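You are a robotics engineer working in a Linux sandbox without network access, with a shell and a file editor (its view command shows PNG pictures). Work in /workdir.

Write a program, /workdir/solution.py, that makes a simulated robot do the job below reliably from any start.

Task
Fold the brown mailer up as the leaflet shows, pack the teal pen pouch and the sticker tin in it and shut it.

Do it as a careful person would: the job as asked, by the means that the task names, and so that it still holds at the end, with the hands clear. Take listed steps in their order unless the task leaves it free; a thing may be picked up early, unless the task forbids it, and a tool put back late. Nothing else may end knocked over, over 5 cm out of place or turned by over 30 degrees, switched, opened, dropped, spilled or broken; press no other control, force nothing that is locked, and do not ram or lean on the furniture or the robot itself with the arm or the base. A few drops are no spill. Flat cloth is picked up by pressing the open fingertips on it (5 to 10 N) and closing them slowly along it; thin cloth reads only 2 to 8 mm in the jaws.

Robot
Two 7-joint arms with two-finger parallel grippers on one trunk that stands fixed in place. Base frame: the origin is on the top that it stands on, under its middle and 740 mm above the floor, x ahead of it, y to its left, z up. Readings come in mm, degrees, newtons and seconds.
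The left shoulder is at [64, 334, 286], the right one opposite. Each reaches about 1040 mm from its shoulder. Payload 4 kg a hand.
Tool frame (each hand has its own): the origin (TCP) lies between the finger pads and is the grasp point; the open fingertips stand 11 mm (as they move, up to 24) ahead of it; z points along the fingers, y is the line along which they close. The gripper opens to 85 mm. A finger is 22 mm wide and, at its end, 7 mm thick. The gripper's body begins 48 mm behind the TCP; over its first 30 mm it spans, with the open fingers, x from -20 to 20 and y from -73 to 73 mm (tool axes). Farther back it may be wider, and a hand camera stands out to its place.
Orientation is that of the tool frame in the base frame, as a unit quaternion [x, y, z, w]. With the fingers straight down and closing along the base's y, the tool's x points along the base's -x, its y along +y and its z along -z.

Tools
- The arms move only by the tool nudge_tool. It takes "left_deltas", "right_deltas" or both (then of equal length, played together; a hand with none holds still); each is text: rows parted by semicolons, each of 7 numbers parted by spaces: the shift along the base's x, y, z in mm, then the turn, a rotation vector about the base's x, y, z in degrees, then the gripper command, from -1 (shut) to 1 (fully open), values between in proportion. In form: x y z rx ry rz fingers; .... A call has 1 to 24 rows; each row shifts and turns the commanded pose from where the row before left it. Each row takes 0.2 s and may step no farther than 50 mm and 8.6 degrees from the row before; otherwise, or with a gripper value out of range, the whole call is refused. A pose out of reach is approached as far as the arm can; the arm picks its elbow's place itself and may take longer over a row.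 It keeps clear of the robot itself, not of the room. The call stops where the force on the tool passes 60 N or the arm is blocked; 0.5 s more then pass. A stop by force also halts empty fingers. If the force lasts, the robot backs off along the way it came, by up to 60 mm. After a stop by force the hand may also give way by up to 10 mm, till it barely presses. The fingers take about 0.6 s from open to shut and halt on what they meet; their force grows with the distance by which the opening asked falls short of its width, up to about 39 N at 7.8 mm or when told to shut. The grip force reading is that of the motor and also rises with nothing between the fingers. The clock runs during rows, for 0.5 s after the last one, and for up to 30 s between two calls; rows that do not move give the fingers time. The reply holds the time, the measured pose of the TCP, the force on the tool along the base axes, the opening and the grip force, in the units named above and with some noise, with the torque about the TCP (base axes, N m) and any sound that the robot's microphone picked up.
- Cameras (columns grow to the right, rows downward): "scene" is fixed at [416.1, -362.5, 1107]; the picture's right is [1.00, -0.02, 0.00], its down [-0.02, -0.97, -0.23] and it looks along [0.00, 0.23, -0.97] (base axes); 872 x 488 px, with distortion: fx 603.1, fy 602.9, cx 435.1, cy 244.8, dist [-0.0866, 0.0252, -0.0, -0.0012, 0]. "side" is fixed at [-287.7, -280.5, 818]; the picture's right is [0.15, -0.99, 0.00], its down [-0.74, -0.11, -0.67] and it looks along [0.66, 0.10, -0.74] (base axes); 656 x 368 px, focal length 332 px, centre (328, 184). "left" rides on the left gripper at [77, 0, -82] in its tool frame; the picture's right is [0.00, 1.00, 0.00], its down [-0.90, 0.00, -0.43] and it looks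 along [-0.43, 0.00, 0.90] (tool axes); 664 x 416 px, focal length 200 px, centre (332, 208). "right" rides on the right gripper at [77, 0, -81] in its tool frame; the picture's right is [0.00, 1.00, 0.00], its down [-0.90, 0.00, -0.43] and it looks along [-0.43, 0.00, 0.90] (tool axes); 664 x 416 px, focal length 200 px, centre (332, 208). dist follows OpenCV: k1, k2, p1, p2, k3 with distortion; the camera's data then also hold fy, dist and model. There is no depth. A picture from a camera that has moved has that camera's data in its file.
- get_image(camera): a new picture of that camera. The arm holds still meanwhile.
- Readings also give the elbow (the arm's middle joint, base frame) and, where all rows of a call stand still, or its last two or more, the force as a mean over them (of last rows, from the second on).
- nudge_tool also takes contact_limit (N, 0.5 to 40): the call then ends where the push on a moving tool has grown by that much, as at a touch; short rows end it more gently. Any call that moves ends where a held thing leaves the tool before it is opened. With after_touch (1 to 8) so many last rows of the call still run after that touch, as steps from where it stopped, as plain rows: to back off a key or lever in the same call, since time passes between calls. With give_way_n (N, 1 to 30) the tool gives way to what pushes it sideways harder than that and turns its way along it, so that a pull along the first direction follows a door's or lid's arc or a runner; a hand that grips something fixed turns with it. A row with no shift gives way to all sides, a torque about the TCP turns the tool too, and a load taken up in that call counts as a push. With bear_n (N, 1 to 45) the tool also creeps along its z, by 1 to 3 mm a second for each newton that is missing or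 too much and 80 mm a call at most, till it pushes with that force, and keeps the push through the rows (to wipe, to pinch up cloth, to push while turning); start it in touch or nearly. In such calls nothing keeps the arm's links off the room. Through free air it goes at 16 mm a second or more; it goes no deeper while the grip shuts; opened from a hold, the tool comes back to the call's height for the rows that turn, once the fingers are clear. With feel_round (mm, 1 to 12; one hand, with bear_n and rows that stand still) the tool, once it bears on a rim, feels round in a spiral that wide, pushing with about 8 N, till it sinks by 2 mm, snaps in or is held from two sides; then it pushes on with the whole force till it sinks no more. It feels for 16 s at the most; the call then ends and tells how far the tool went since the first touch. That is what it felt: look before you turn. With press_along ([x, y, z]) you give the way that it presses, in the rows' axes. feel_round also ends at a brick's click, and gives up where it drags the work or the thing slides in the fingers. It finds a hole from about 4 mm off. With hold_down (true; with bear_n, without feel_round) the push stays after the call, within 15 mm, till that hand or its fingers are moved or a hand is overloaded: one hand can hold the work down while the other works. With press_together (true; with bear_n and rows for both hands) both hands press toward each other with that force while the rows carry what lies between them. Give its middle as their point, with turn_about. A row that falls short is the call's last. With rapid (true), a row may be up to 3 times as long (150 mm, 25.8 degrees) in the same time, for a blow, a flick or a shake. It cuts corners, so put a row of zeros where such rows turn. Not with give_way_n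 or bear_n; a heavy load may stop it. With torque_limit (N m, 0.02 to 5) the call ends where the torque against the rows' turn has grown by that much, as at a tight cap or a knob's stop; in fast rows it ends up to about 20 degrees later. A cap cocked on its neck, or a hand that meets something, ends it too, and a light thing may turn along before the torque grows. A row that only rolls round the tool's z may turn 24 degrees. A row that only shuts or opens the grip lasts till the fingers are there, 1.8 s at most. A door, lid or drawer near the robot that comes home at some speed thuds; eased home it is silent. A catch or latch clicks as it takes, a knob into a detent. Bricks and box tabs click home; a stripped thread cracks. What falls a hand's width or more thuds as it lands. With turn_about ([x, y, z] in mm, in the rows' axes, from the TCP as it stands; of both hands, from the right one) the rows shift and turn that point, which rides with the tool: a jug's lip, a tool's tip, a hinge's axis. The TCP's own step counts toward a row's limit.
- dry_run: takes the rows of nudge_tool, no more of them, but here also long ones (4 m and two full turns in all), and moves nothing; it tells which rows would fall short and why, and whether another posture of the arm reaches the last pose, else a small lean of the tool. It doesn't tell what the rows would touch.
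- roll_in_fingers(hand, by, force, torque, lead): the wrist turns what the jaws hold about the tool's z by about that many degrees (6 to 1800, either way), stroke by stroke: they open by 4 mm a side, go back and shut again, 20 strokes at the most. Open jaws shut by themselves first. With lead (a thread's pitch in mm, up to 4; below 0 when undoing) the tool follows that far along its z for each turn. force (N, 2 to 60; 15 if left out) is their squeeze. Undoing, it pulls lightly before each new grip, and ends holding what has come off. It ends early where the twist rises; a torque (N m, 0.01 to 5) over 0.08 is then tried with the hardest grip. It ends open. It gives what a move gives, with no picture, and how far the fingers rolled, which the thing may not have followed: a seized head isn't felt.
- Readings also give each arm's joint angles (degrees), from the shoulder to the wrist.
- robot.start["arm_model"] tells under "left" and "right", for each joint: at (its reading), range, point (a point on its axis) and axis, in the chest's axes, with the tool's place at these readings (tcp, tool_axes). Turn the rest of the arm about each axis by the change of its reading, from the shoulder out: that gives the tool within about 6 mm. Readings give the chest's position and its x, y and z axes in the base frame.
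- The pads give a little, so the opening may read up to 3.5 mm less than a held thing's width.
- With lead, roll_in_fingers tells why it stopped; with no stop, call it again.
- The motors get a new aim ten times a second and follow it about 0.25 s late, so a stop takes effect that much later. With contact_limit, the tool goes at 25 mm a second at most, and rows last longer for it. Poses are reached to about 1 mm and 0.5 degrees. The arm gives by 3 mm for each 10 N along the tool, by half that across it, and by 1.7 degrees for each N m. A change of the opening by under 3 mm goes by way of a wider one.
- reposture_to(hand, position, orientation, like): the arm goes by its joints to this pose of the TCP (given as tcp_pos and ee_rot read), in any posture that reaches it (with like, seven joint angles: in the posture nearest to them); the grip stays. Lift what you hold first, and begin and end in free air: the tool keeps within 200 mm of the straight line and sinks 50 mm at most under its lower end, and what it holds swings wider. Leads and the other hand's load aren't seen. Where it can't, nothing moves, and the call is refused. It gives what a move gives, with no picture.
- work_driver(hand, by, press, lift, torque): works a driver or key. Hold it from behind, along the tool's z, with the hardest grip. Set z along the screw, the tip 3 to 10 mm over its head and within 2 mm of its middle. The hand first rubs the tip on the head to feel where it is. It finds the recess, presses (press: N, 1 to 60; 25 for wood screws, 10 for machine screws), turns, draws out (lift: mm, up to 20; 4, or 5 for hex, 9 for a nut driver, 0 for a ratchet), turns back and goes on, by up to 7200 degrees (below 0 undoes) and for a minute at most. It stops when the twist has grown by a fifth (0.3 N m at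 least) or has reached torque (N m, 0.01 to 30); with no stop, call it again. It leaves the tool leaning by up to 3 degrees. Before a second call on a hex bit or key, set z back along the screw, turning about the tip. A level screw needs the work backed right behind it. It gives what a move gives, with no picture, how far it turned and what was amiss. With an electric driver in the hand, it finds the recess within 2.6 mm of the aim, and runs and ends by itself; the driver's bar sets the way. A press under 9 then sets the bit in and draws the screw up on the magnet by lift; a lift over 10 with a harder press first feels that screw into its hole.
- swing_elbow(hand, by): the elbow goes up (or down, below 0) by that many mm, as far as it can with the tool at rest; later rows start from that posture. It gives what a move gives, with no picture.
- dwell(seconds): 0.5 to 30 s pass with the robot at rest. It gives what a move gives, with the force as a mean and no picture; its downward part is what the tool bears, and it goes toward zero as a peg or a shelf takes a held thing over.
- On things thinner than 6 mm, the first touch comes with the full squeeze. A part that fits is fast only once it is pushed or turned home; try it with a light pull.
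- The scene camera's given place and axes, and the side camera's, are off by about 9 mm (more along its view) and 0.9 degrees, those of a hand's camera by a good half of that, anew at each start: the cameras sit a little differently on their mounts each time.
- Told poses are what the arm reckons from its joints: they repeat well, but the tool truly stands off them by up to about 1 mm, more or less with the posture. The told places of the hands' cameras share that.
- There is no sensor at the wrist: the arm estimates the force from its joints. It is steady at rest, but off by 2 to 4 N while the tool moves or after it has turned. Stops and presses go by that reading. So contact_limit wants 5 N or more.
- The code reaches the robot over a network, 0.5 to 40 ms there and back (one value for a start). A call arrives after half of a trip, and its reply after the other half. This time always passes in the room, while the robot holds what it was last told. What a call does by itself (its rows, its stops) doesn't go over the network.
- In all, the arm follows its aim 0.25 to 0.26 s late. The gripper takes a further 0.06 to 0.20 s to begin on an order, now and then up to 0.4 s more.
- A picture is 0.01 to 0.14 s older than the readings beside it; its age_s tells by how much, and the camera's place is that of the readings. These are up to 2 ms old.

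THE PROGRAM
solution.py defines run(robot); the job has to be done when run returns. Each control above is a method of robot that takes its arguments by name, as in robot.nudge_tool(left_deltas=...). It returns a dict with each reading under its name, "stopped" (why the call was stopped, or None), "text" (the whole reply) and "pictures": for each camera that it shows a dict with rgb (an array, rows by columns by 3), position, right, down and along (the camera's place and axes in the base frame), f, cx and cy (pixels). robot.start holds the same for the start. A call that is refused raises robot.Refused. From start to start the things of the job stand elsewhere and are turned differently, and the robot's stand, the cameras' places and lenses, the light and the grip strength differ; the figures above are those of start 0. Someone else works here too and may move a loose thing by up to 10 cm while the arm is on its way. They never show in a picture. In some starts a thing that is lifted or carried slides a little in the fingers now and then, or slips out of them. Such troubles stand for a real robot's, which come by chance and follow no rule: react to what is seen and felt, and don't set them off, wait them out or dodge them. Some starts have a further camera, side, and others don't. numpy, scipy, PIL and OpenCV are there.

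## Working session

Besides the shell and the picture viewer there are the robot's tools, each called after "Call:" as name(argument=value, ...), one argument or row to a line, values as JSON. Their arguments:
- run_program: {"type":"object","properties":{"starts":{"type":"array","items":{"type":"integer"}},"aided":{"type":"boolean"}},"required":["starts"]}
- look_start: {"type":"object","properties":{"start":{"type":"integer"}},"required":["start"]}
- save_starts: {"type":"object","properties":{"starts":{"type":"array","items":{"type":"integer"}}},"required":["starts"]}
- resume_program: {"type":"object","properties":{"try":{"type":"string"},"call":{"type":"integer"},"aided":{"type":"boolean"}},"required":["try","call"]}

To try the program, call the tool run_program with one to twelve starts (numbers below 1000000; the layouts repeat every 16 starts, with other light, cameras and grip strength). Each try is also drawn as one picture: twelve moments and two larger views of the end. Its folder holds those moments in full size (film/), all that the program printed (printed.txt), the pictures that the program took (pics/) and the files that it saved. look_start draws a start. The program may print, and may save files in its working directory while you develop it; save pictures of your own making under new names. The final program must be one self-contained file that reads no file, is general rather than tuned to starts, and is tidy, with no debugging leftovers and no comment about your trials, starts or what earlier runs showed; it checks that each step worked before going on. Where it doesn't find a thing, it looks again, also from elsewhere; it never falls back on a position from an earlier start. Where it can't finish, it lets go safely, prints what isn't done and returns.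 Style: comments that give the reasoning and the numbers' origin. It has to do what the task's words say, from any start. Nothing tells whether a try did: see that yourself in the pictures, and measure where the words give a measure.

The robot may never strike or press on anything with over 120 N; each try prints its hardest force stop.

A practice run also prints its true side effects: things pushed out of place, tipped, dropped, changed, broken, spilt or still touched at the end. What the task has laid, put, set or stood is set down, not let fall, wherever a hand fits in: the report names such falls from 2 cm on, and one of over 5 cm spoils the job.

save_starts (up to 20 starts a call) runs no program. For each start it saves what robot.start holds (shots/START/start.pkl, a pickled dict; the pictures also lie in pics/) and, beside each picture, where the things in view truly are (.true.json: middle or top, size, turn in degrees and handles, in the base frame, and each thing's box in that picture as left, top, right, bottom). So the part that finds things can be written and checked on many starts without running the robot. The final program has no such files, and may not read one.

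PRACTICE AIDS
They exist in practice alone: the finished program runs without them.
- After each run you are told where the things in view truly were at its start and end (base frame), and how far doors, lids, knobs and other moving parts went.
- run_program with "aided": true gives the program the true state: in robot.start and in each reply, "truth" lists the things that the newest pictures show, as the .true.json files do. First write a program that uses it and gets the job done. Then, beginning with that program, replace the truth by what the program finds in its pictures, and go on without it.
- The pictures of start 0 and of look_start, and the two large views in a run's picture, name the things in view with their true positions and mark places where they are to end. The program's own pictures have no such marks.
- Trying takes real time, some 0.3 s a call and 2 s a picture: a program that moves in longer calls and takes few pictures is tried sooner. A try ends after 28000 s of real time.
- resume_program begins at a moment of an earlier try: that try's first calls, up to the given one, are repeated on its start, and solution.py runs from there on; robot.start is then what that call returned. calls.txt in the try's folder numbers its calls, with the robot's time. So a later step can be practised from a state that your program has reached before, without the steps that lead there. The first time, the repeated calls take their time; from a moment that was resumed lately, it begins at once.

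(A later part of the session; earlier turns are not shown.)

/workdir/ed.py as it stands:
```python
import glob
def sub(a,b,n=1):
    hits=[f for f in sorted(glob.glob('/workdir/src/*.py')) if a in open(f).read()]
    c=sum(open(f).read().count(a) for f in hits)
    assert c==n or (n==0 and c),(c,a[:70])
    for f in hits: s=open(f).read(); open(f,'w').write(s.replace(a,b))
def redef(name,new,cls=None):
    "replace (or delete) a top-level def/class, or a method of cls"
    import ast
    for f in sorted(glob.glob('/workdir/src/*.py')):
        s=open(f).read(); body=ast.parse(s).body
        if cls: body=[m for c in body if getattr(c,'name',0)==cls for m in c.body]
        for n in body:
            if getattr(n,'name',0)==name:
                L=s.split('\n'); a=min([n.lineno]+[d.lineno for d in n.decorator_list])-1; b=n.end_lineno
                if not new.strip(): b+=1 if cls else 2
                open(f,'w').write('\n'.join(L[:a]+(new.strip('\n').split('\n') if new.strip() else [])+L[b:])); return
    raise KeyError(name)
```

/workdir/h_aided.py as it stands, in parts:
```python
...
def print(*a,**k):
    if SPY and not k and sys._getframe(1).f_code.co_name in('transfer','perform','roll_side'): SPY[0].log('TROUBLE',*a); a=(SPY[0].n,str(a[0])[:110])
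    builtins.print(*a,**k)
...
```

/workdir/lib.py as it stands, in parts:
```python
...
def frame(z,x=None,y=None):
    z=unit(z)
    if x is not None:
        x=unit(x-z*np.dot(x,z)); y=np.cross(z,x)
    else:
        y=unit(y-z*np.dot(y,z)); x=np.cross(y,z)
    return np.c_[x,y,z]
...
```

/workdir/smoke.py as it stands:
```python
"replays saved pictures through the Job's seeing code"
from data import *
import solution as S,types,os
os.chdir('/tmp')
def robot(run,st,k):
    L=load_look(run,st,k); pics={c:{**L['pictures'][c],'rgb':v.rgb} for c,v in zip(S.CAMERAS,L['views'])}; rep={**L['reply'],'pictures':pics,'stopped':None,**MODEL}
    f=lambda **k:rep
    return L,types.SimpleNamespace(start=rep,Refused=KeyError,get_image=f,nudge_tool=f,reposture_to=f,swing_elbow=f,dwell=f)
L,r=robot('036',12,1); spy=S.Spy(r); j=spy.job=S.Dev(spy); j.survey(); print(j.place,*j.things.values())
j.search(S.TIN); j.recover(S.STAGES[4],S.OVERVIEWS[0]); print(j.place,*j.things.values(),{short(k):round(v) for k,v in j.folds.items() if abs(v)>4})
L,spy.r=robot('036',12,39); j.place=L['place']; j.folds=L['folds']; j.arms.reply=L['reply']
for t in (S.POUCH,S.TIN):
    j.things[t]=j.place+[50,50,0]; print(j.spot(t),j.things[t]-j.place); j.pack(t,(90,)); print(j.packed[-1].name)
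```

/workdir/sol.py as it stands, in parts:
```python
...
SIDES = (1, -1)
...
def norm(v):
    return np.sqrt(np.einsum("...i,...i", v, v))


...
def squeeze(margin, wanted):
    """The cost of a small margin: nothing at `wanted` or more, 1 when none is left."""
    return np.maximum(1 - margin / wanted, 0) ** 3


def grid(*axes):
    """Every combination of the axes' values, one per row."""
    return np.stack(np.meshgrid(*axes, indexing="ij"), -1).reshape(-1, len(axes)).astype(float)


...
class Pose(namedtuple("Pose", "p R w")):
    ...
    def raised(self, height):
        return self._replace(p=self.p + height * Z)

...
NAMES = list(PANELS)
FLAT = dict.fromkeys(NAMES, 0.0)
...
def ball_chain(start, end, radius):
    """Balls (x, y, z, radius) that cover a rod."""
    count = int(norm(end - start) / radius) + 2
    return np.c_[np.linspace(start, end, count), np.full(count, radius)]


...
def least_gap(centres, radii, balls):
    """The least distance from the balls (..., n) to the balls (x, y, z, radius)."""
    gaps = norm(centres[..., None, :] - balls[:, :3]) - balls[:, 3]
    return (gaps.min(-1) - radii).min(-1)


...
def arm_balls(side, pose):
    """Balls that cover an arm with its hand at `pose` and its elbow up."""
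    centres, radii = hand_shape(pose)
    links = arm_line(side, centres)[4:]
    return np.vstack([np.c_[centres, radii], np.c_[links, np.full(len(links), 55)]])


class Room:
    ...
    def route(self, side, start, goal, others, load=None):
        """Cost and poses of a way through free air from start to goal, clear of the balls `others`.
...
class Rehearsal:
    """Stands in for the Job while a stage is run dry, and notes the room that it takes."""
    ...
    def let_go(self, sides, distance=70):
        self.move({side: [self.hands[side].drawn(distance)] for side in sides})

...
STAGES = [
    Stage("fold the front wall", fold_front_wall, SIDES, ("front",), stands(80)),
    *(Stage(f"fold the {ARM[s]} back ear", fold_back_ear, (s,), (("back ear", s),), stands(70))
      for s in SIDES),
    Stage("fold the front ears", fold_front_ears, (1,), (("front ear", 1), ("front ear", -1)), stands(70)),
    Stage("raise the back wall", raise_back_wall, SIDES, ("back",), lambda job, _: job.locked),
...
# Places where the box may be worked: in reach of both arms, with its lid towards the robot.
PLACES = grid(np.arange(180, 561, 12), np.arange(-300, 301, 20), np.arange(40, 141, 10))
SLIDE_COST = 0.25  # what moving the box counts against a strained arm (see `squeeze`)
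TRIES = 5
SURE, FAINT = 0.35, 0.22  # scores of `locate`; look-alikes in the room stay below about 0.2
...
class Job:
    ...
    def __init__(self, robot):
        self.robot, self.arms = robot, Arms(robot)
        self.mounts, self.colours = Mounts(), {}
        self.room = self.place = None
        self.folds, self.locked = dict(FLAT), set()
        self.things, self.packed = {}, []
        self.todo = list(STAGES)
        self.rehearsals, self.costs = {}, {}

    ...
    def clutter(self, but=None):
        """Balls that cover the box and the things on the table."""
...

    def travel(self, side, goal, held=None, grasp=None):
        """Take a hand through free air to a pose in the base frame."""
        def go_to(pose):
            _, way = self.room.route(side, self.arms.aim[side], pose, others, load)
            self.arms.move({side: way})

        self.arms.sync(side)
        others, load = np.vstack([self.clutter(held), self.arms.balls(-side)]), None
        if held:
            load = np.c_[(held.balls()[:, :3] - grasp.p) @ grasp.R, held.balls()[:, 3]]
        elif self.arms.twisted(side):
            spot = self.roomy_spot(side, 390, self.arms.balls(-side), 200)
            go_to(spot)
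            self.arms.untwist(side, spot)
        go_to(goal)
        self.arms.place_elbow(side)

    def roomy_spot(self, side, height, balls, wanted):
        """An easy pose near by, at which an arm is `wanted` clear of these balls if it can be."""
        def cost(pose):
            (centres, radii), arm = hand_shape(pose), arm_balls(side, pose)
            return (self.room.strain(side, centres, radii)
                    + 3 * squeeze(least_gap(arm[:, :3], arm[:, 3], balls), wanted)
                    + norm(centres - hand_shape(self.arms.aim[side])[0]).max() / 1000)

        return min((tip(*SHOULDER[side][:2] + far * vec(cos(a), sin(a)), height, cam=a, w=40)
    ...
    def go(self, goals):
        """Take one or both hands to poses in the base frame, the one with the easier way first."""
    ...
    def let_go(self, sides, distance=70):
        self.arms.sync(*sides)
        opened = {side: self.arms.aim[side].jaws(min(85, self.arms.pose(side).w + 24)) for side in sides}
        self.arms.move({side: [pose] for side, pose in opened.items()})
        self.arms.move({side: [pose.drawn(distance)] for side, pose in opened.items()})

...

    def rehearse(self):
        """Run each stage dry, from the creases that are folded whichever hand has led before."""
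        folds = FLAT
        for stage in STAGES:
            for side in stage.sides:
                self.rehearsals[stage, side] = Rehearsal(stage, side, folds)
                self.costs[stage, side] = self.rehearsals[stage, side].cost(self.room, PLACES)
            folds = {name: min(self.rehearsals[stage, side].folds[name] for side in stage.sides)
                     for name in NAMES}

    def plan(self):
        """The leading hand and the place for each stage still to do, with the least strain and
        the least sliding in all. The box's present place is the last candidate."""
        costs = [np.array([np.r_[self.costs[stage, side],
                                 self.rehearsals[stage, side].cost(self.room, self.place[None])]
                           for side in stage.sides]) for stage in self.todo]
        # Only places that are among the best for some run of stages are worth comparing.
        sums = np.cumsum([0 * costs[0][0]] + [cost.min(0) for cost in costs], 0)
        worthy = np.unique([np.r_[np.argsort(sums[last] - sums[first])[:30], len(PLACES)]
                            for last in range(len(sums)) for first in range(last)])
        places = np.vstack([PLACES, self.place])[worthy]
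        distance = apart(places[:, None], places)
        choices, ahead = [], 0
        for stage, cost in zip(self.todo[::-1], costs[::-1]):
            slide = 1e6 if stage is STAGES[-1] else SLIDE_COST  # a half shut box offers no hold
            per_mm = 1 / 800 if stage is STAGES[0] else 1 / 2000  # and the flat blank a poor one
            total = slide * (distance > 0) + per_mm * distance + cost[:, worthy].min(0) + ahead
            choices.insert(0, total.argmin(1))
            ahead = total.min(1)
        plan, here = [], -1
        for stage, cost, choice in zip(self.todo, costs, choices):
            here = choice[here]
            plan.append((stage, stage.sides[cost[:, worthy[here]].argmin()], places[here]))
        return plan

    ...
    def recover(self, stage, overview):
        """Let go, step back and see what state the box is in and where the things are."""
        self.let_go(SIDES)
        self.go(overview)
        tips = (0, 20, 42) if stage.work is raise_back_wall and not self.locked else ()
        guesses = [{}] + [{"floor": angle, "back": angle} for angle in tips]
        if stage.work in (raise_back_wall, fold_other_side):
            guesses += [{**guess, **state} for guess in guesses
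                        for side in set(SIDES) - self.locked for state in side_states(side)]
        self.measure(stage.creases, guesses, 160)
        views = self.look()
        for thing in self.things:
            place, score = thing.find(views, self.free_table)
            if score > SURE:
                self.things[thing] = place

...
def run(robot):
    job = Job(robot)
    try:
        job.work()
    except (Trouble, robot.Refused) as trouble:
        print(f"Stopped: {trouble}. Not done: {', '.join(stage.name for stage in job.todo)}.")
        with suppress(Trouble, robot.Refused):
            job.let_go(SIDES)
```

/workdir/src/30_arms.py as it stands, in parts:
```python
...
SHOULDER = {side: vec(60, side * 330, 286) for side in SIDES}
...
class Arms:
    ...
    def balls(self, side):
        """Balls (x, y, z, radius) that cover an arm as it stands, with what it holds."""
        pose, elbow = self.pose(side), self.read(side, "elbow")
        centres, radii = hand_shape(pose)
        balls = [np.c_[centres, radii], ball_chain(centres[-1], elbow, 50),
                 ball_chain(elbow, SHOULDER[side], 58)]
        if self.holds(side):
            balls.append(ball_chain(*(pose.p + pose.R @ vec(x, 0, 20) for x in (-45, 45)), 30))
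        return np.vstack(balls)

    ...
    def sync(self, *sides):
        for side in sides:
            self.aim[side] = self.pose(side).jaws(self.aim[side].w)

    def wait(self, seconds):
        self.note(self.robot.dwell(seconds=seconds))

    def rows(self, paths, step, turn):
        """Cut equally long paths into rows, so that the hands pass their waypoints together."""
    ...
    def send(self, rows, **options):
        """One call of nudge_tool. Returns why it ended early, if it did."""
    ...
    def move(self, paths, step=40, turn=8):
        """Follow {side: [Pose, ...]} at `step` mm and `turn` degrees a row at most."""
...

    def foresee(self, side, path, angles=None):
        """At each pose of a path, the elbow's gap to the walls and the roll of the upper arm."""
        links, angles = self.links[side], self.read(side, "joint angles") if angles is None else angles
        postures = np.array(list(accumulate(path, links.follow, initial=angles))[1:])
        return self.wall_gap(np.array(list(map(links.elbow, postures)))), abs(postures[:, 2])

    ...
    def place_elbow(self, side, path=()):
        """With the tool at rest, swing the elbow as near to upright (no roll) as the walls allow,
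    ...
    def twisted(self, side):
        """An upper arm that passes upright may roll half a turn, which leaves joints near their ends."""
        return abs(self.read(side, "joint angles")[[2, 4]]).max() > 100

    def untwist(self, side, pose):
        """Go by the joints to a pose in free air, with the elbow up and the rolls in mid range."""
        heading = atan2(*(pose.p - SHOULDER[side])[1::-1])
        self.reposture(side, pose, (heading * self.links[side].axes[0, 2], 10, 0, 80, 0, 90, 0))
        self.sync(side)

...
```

```bash
cd /workdir && cat > /tmp/e.py <<'EOF'
from ed import *
redef('rehearse','''    def rehearse(self):
        """Run each stage dry, from the creases that are folded whichever hand has led before,
        and rate the places for it; more finely where there is little room."""
        def rate(places):
            self.places = np.vstack([self.places, places])
            for key, rehearsal in self.rehearsals.items():
                self.costs[key] = np.r_[self.costs.get(key, []), rehearsal.cost(self.room, places)]

        folds = FLAT
        for stage in STAGES:
            for side in stage.sides:
                self.rehearsals[stage, side] = Rehearsal(stage, side, folds)
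            folds = {name: min(self.rehearsals[stage, side].folds[name] for side in stage.sides)
                     for name in NAMES}
        rate(PLACES)
        for stage in STAGES:
            cost = np.min([self.costs[stage, side] for side in stage.sides], 0)
            if cost.min() > 0.3:
                rate(np.vstack([place + NEAR_BY for place in self.places[np.argsort(cost)[:6]]]))
''',cls='Job')
sub('''np.arange(40, 141, 10))
''','''np.arange(40, 141, 10))
NEAR_BY = grid(np.arange(-8, 9, 4), np.arange(-10, 11, 5), np.arange(-5, 6, 2.5))
''')
sub('self.rehearsals, self.costs = {}, {}','self.rehearsals, self.places, self.costs = {}, np.zeros((0, 3)), {}')
sub('len(PLACES)]','len(self.places)]')
sub('np.vstack([PLACES, self.place])','np.vstack([self.places, self.place])')
redef('travel','''    def travel(self, side, goal, held=None, grasp=None):
        """Take a hand through free air to a pose in the base frame."""
        def go_to(pose, berth=0):
            others = np.vstack([self.clutter(held), self.arms.balls(-side) + (0, 0, 0, berth)])
            _, way = self.room.route(side, self.arms.aim[side], pose, others, load)
            try:
                self.arms.move({side: way})
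            except Trouble as trouble:
                if "would meet" not in str(trouble) or berth >= 40:
                    raise
                go_to(pose, berth + 20)  # the robot keeps its arms farther apart than planned

        self.arms.sync(side)
        load = None
        if held:
            load = np.c_[(held.balls()[:, :3] - grasp.p) @ grasp.R, held.balls()[:, 3]]
        elif self.arms.twisted(side):
            spot = self.roomy_spot(side, 390, self.arms.balls(-side), 200)
            go_to(spot)
            self.arms.untwist(side, spot)
        go_to(goal)
        self.arms.place_elbow(side)
''',cls='Job')
sub('''                 ball_chain(elbow, SHOULDER[side], 58)]''','''                 ball_chain(elbow, SHOULDER[side], 58), np.r_[SHOULDER[side], 72]]''')
sub('''    def foresee(self''','''    def set_down(self, side):
        """Lower what a hand holds until it meets something; on the table the TCP is 28 up."""
        pose = self.aim[side]
        self.send(self.rows({side: [pose.raised(26 - pose.p[2])]}, 30, 8), contact_limit=6)

    def foresee(self''')
sub('''    def wait(self, seconds):
        self.arms.wait(seconds)
''','''    def release(self):
        """After trouble: set down what is carried and let go, as far as the arms can."""
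        for side in filter(self.arms.holds, SIDES):
            self.arms.set_down(side)
        with suppress(Trouble):
            self.let_go(SIDES)

    def wait(self, seconds):
        self.arms.wait(seconds)
''')
sub('''        self.let_go(SIDES)
        self.go(overview)''','''        self.release()
        self.go(overview)''')
sub('''        with suppress(Trouble, robot.Refused):
            job.let_go(SIDES)''','''        with suppress(robot.Refused):
            job.release()''')
EOF
python3 /tmp/e.py; ./mk; grep -h -B3 -A3 "travel.*held thing left\|transfer>p.*held thing" runs/0[456]*/log.txt | grep -v "^LOOK\|let_go" | sed 's/F\[[^]]*]//g' | cut -c1-150 | head -60
```

```text
31 62s transfer>pick l[152 -253 390]  w85 r*[312 8 13]  w70
32 64s transfer>pick l[152 -253 390]  w85 r*[313 9 8]  w50
33 64s transfer>pick l[152 -253 390]  w85 r*[313 9 24]  w50
34 71s put>travel l[152 -253 390]  w85 r*[-45 10 67]  w0 | stopped: stopped in row 24 (right hand): the held thing left the tool; the commanded pose i
35 76s put>travel l*[152 -253 390]  w85 r*[-412 114 21]  w0
36 78s travel>raise_elbow swing_elbow l[152 -253 390]  w85 r[-412 113 21]  w0
TROUBLE sticker tin: it slipped out of the fingers
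--
289 479s transfer>pick l[140 -10 131]  w0 r*[-332 322 12]  w52
290 480s transfer>pick l[140 -10 131]  w0 r*[-332 322 27]  w52
291 487s travel>go_to l[140 -10 131]  w0 r*[-290 201 219]  w52
292 489s travel>go_to l[140 -10 130]  w0 r*[-268 137 218]  w0 | stopped: stopped in row 11 (right hand): the held thing left the tool; the commanded p
293 492s travel>go_to l*[140 -10 131]  w0 r*[-258 110 24]  w0
TROUBLE pen pouch: it slipped out of the fingers
--
249 425s transfer>pick l[251 -17 260]  w40 r*[-331 153 16]  w72
250 426s transfer>pick l[251 -17 260]  w40 r*[-332 154 11]  w52
251 427s transfer>pick l[251 -17 260]  w40 r*[-332 153 26]  w52
252 432s travel>go_to l[251 -17 260]  w40 r*[-110 0 107]  w0 | stopped: stopped in row 16 (right hand): the held thing left the tool; the commanded po
253 434s travel>go_to l*[251 -17 260]  w40 r*[-3 -23 92]  w0
TROUBLE pen pouch: it slipped out of the fingers
--
276 456s transfer>pick l[229 -137 390]  w85 r*[-211 30 17]  w72
277 458s transfer>pick l[229 -137 390]  w85 r*[-212 30 12]  w52
278 459s transfer>pick l[229 -137 390]  w85 r*[-212 30 27]  w52
279 461s travel>go_to l[229 -137 390]  w85 r*[-157 17 107]  w0 | stopped: stopped in row 8 (right hand): the held thing left the tool; the commanded p
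280 463s travel>go_to l*[229 -137 390]  w85 r*[-1 -23 93]  w0
TROUBLE pen pouch: it slipped out of the fingers
--
303 488s transfer>pick l*[438 27 13]  w70 r[-139 -11 130]  w0
304 490s transfer>pick l*[439 29 9]  w50 r[-139 -11 130]  w0
305 491s transfer>pick l*[439 29 24]  w50 r[-139 -11 130]  w0
306 494s travel>go_to l*[269 -29 81]  w0 r[-140 -11 129]  w0 | stopped: stopped in row 12 (left hand): the held thing left the tool; the commanded pos
307 496s travel>go_to l*[1 -22 91]  w0 r*[-140 -11 129]  w0
TROUBLE sticker tin: it slipped out of the fingers
--
11 37s transfer>pick l[323 -63 380]  w0 r*[-357 -151 16]  w72
12 38s transfer>pick l[323 -63 380]  w0 r*[-357 -149 11]  w52
13 39s transfer>pick l[323 -63 380]  w0 r*[-356 -150 26]  w52
14 42s travel>go_to l[323 -63 380]  w0 r*[-421 -205 24]  w0 | stopped: stopped in row 12 (right hand): the held thing left the tool; the commanded pos
15 44s travel>go_to l*[323 -63 380]  w0 r*[-457 -239 24]  w0
16 45s place_elbow>reposture reposture_to l[323 -63 380]  w0 r[-457 -239 24]  w0
17 46s place_elbow>reposture reposture_to l[323 -63 380]  w0 r[-458 -239 24]  w0
--
318 495s transfer>pick l*[404 -47 14]  w71 r[-141 -11 129]  w0
319 496s transfer>pick l*[404 -46 9]  w50 r[-141 -11 129]  w0
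320 497s transfer>pick l*[405 -46 24]  w50 r[-141 -11 129]  w0
321 501s travel>go_to l*[57 -24 107]  w0 r[-141 -10 129]  w0 | stopped: stopped in row 16 (left hand): the held thing left the tool; the commanded pos
322 502s travel>go_to l*[0 -23 92]  w0 r*[-140 -11 130]  w0
```

```bash
cd /workdir && for k in "r\*\[-110 0 107" "l\*\[57 -24 107" "r\*\[-45 10 67"; do f=$(grep -l "$k" runs/0[456]*/log.txt | tail -1); echo $f; grep -A22 "$k" $f | grep -v "reposture" | sed 's/F\[[^]]*]//g' | cut -c1-170 | grep -v "^[0-9]* [0-9]*s \(transfer>p\|travel\)" | head -8; done; cat h_resume.py x.py y.py
```

```text
runs/052_start219/log.txt
TROUBLE pen pouch: it slipped out of the fingers
254 434s transfer>let_go l[251 -17 260]  w40 r*[-2 -23 93]  w24
255 435s transfer>let_go l[251 -17 260]  w40 r*[13 -23 162]  w24
SIGHT 29 pen pouch False expected [ 322.5 -161.6  189.5] seen [ 322.5 -161.6  189.5] true ([331.0, -378.0, 11.0], -15.0, 0)
SIGHT 31 pen pouch None expected [ 322.5 -161.6  189.5] seen [ 330.5 -373.5  165. ] true ([331.0, -378.0, 11.0], -15.0, 0)
LOOK 32 [ 325 -159  100] moved 3 err [-0.4  1.2  0. ] 
TRANSFER pouch 0.1 -1 y-4 lean12 [ 330 -373  165] [ 322 -159  189]
TROUBLE pen pouch: it slipped out of the fingers
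runs/060_start409/log.txt
323 503s put>let_go l*[0 -24 92]  w24 r[-140 -11 130]  w0
324 504s put>let_go l*[1 -38 160]  w24 r[-140 -11 130]  w0
SIGHT 39 sticker tin True expected [ 307.8 -141.8   99.4] seen [314.8  -6.8   0. ] true ([313.0, -7.0, 9.0], -82.0, 0)
LOOK 40 [ 310 -142   99] moved 0 err [-0.4  0.5  0.2] 
TRANSFER r tin 0.0 -1 y-4 lean12 [314  -6 180] [ 307 -141   99]
LOOK 42 [ 310 -142  100] moved 0 err [-0.3  0.5  0.3] 
LOOK 44 [ 309 -142   99] moved 1 err [-0.7  0.4  0.1] 
LOOK 45 [ 309 -142   99] moved 0 err [-0.7  0.4  0.1] 
runs/040_start11/log.txt
34 71s put>travel l[152 -253 390]  w85 r*[-45 10 67]  w0 | stopped: stopped in row 24 (right hand): the held thing left the tool; the commanded pose is now the measured o
35 76s put>travel l*[152 -253 390]  w85 r*[-412 114 21]  w0
TROUBLE sticker tin: it slipped out of the fingers
37 79s transfer>let_go l[152 -253 390]  w85 r*[-412 114 21]  w24
38 80s transfer>let_go l[152 -253 390]  w85 r*[-411 95 89]  w24
SIGHT 7 sticker tin False expected [ 325. -575.  300.] seen [ 325. -575.  300.] true ([257.0, -186.0, 12.0], -25.0, 0)
42 82s go>travel l*[323 -288 390]  w85 r[-410 95 89]  w24
43 88s go>travel l[322 -288 390]  w85 r*[-149 -70 389]  w85


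import glob,os
def restore(robot,run,call):
    "a Dev job in the state of an earlier try"
    robot.start.setdefault('arm_model',pickle.load(open('/workdir/shots/0/start.pkl','rb'))['arm_model'])
    spy=Spy(robot); spy.n=call; job=spy.job=Dev(spy); d='/workdir/runs/'+run
    f=[f for f in sorted(glob.glob(d+'/state*.pkl')) if int(f[-7:-4])<=call][-1]
    n,vs,room,mounts,things,packed,left=pickle.load(open(f,'rb'))
    vars(job).update(vs); job.room=Room.__new__(Room); vars(job.room).update(room); vars(job.mounts).update(mounts)
    job.arms.wall_gap=job.room.wall_gap
    by={t.name:t for t in (POUCH,TIN)}; job.things={by[k]:v for k,v in things.items()}; job.packed=[by[k] for k in packed]; job.todo=STAGES[len(STAGES)-left:]
    job.locked={s for s in SIDES if job.folds['inner',s]==90}
    for s in SIDES:
        if job.arms.read(s,'width')<13: job.arms.aim[s]=job.arms.aim[s].jaws(0)
    return job
def show(job,*names,cams=('scene',),save=None,tag='',adopt=False):
    "print true creases"
    spy=job.robot; spy.T={}
    for c in cams:
        r=spy.get_image(camera=c)
        if save is not None: cv2.imwrite('x%s_%s.png'%(save,c),r['pictures'][c]['rgb'][...,::-1])
    T=spy.T
    if adopt:
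        job.place=true_place(T); job.folds.update({k:T[n]['now'] for k,n in TN.items() if n in T})
    print(spy.n,tag,' '.join('%s=%s'%(short(k),'%.0f'%T[TN[k]]['now'] if TN[k] in T else '?') for k in names),open('log.txt').read().strip().split('\n')[-1].split(' ',3)[-1][:150])
def verbose(job,names,cams):
    "print the true creases after every move"
    move=job.move
    def m(*a,**k): move(*a,**k); show(job,*names,cams=cams)
    job.move=m
def at(robot,RUN,CALL):
    job=restore(robot,RUN,CALL)
    import pickle
    L=[pickle.load(open(f,'rb')) for f in sorted(glob.glob('/workdir/runs/%s/look*.pkl'%RUN))]
    job.place=[l for l in L if l['n']>CALL][0]['place']
    return job

def run(robot):
    job=restore(robot,RUN,CALL); job.rehearse()
    ex=job.expect
    def e(f):
        ex(f)
        if 'back' in f: show(job,'back','lid',cams=CAMERAS)
    job.expect=e
    try:
        while job.todo and len(job.todo)>LEFT: job.perform(job.todo[0]); job.todo.pop(0)
        print('DONE')
    except Exception as e: print('FAIL',job.todo[0].name,repr(e)); job.robot.log(traceback.format_exc())
RUN,CALL,LEFT="052_start218",108,0
```

```bash
cd /workdir; ./mk && python3 smoke.py && ./fk "14" "10" && ./mk && tail -5 solution.py
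```

```text
Traceback (most recent call last):
  File "/workdir/smoke.py", line 9, in <module>
    L,r=robot('036',12,1); spy=S.Spy(r); j=spy.job=S.Dev(spy); j.survey(); print(j.place,*j.things.values())
                               ^^^^^
AttributeError: module 'solution' has no attribute 'Spy'
```

```bash
cd /workdir && ./mk h_aided.py && python3 smoke.py && ./fk "14" "10" && ./mk && tail -5 solution.py
```

```text
[238.8 118.1 115.8] [ 198. -292.   10.] [249. 366.   0.]
[239.2 117.7 115.8] [ 198. -292.   10.] [249. 366.   0.] {}
True [-8.  -5.  94.2]
pen pouch
True [ -7.   -4.  -80.8]
sticker tin

 14 T0.7 S S S S T0.1 T0.0 S 671 {travel 73, 'dev': (1.1,), slide 7, sweep 6, lock_side 3, go_to 16, 'gap make_way>travel>go_to': (-6.0,), 'gap reach>travel>go_to': (-6.0,)}
 10 S T0.4 S T0.0 T0.1 538 {travel 32, 'dev': (1.1,)}
        job.work()
    except (Trouble, robot.Refused) as trouble:
        print(f"Stopped: {trouble}. Not done: {', '.join(stage.name for stage in job.todo)}.")
        with suppress(robot.Refused):
            job.release()
```

```bash
cd /workdir && python3 -c "
from data import *
from sol import *
np.set_printoptions(precision=0,suppress=True,linewidth=190)
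R=pickle.load(open('/tmp/rec14.pkl','rb'))
P={}; last=None
for i,r in enumerate(R):
    P[r[0]]=r[2]
    if 'go_to' not in r[1]: last=r[1]
    if len(P)==2:
        a,b=(arm_balls(sd,P[sd]) for sd in SIDES); g=norm(a[:,None,:3]-b[:,:3])-a[:,3:]-b[:,3]
        if g.min()<3: print(i,last,r[0],r[1],P[1].p,P[-1].p,np.unravel_index(g.argmin(),g.shape),int(g.min()))
" | head -30; head -c 900 /tmp/f1
```

```text
483 perform>fold_back_ear 1 perform>fold_back_ear [249. -42.  41.] [ 273. -162.   18.] (np.int64(9), np.int64(9)) 1
484 perform>fold_back_ear 1 perform>fold_back_ear [250. -44.  36.] [ 273. -162.   18.] (np.int64(9), np.int64(9)) -3
575 perform>fold_back_ear -1 perform>fold_back_ear [249. -24.  18.] [ 268. -145.   41.] (np.int64(9), np.int64(9)) 1
576 perform>fold_back_ear -1 perform>fold_back_ear [249. -24.  18.] [ 267. -143.   36.] (np.int64(9), np.int64(9)) -3
1532 perform>crease_tuck>let_go -1 make_way>travel>go_to [ 301. -116.  263.] [ 466. -221.  282.] (np.int64(16), np.int64(10)) -6
1533 perform>crease_tuck>let_go -1 make_way>travel>go_to [ 301. -116.  263.] [ 466. -221.  282.] (np.int64(16), np.int64(10)) -6
1534 perform>crease_tuck>let_go 1 reach>travel>go_to [ 301. -116.  263.] [ 466. -221.  282.] (np.int64(16), np.int64(10)) -6
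1796 perform>shut_lid -1 perform>shut_lid [ 217. -166.   53.] [ 311. -183.  129.] (np.int64(9), np.int64(2)) 1
1809 perform>shut_lid -1 perform>shut_lid [ 217. -166.   53.] [ 342. -181.   99.] (np.int64(9), np.int64(3)) 0
1810 perform>shut_lid -1 perform>shut_lid [ 217. -166.   53.] [ 342. -181.   97.] (np.int64(9), np.int64(3)) 0
1811 perform>shut_lid -1 perform>shut_lid [ 217. -166.   53.] [ 343. -181.   95.] (np.int64(9), np.int64(3)) 1
1812 perform>shut_lid -1 perform>shut_lid [ 217. -166.   53.] [ 343. -181.   92.] (np.int64(9), np.int64(3)) 1
1813 perform>shut_lid -1 perform>shut_lid [ 217. -166.   53.] [ 344. -181.   90.] (np.int64(9), np.int64(3)) 1
1814 perform>shut_lid -1 perform>shut_lid [ 217. -166.   53.] [ 344. -180.   87.] (np.int64(9), np.int64(3)) 2
1815 perform>shut_lid -1 perform>shut_lid [ 217. -166.   53.] [ 344. -180.   85.] (np.int64(9), np.int64(3)) 2
== 14  T r tin 0.7 1 y5 lean-15 [  37 -133  -82] [ 535 -120   90]  S 12 +1[213 -30]>[ 258 -188] -1[313  40]>[ 357 -116] [180   0 130]  S 11 [336 -80 100]  S 9 [312 -60 120]  S 7 [ 292 -150   85]  T pouch 0.1 1 y-4 lean12 [ 72 545 164] [ 290 -149  175]  T r tin 0.0 -1 y0 lean0 [ 535 -120   90] [ 290 -149   85]  S 2 [ 292 -175   95]
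   671s sim, 56s cpu, 105 swings {'swing travel': (73.0,), 'dev': (1.1,), 'swing slide': (7.0,), 'swing sweep': (6.0,), 'swing lock_side': (3.0,), 'swing go_to': (16.0,), 'gap make_way>travel>go_to': (-6.0,), 'gap reach>travel>go_to': (-6.0,)}
```

```bash
cd /workdir && cat > /tmp/e.py <<'EOF'
from ed import *
sub('''                    + 3 * squeeze(least_gap(arm[:, :3], arm[:, 3], balls), wanted)
''','''                    + 3 * squeeze(least_gap(arm[:, :3], arm[:, 3], balls), wanted)
                    + 3 * squeeze(least_gap(arm[:, :3], arm[:, 3], self.arms.balls(-side)), 25)
''')
EOF
python3 /tmp/e.py; ./mk && ./fk "14 30" "2 7"
```

```text
 14 T0.7 S S S S T0.1 T0.0 S 674 {travel 75, 'dev': (1.1,), slide 7, sweep 6, lock_side 3, go_to 16, fold_wings 2}
 30 T0.7 S S S S T0.1 T0.0 S 652 {travel 70, 'dev': (1.1,), slide 7, sweep 4, lock_side 2, go_to 3, fold_wings 2, 'strain perform>fold_wings': (0.9, 1, [363, -57, 156], 'gap1')}
 2 T0.9 S S T0.0 S T0.0 576 {travel 44, 'dev': (1.1,), go_to 7, 'strain perform>prepare>slide': (1.1, -1, [148, -73, 22], 'gap-1')}
 7 S S T0.4 S S T0.5 T0.1 T0.0 S 645 {travel 52, 'dev': (0.9,)}
```

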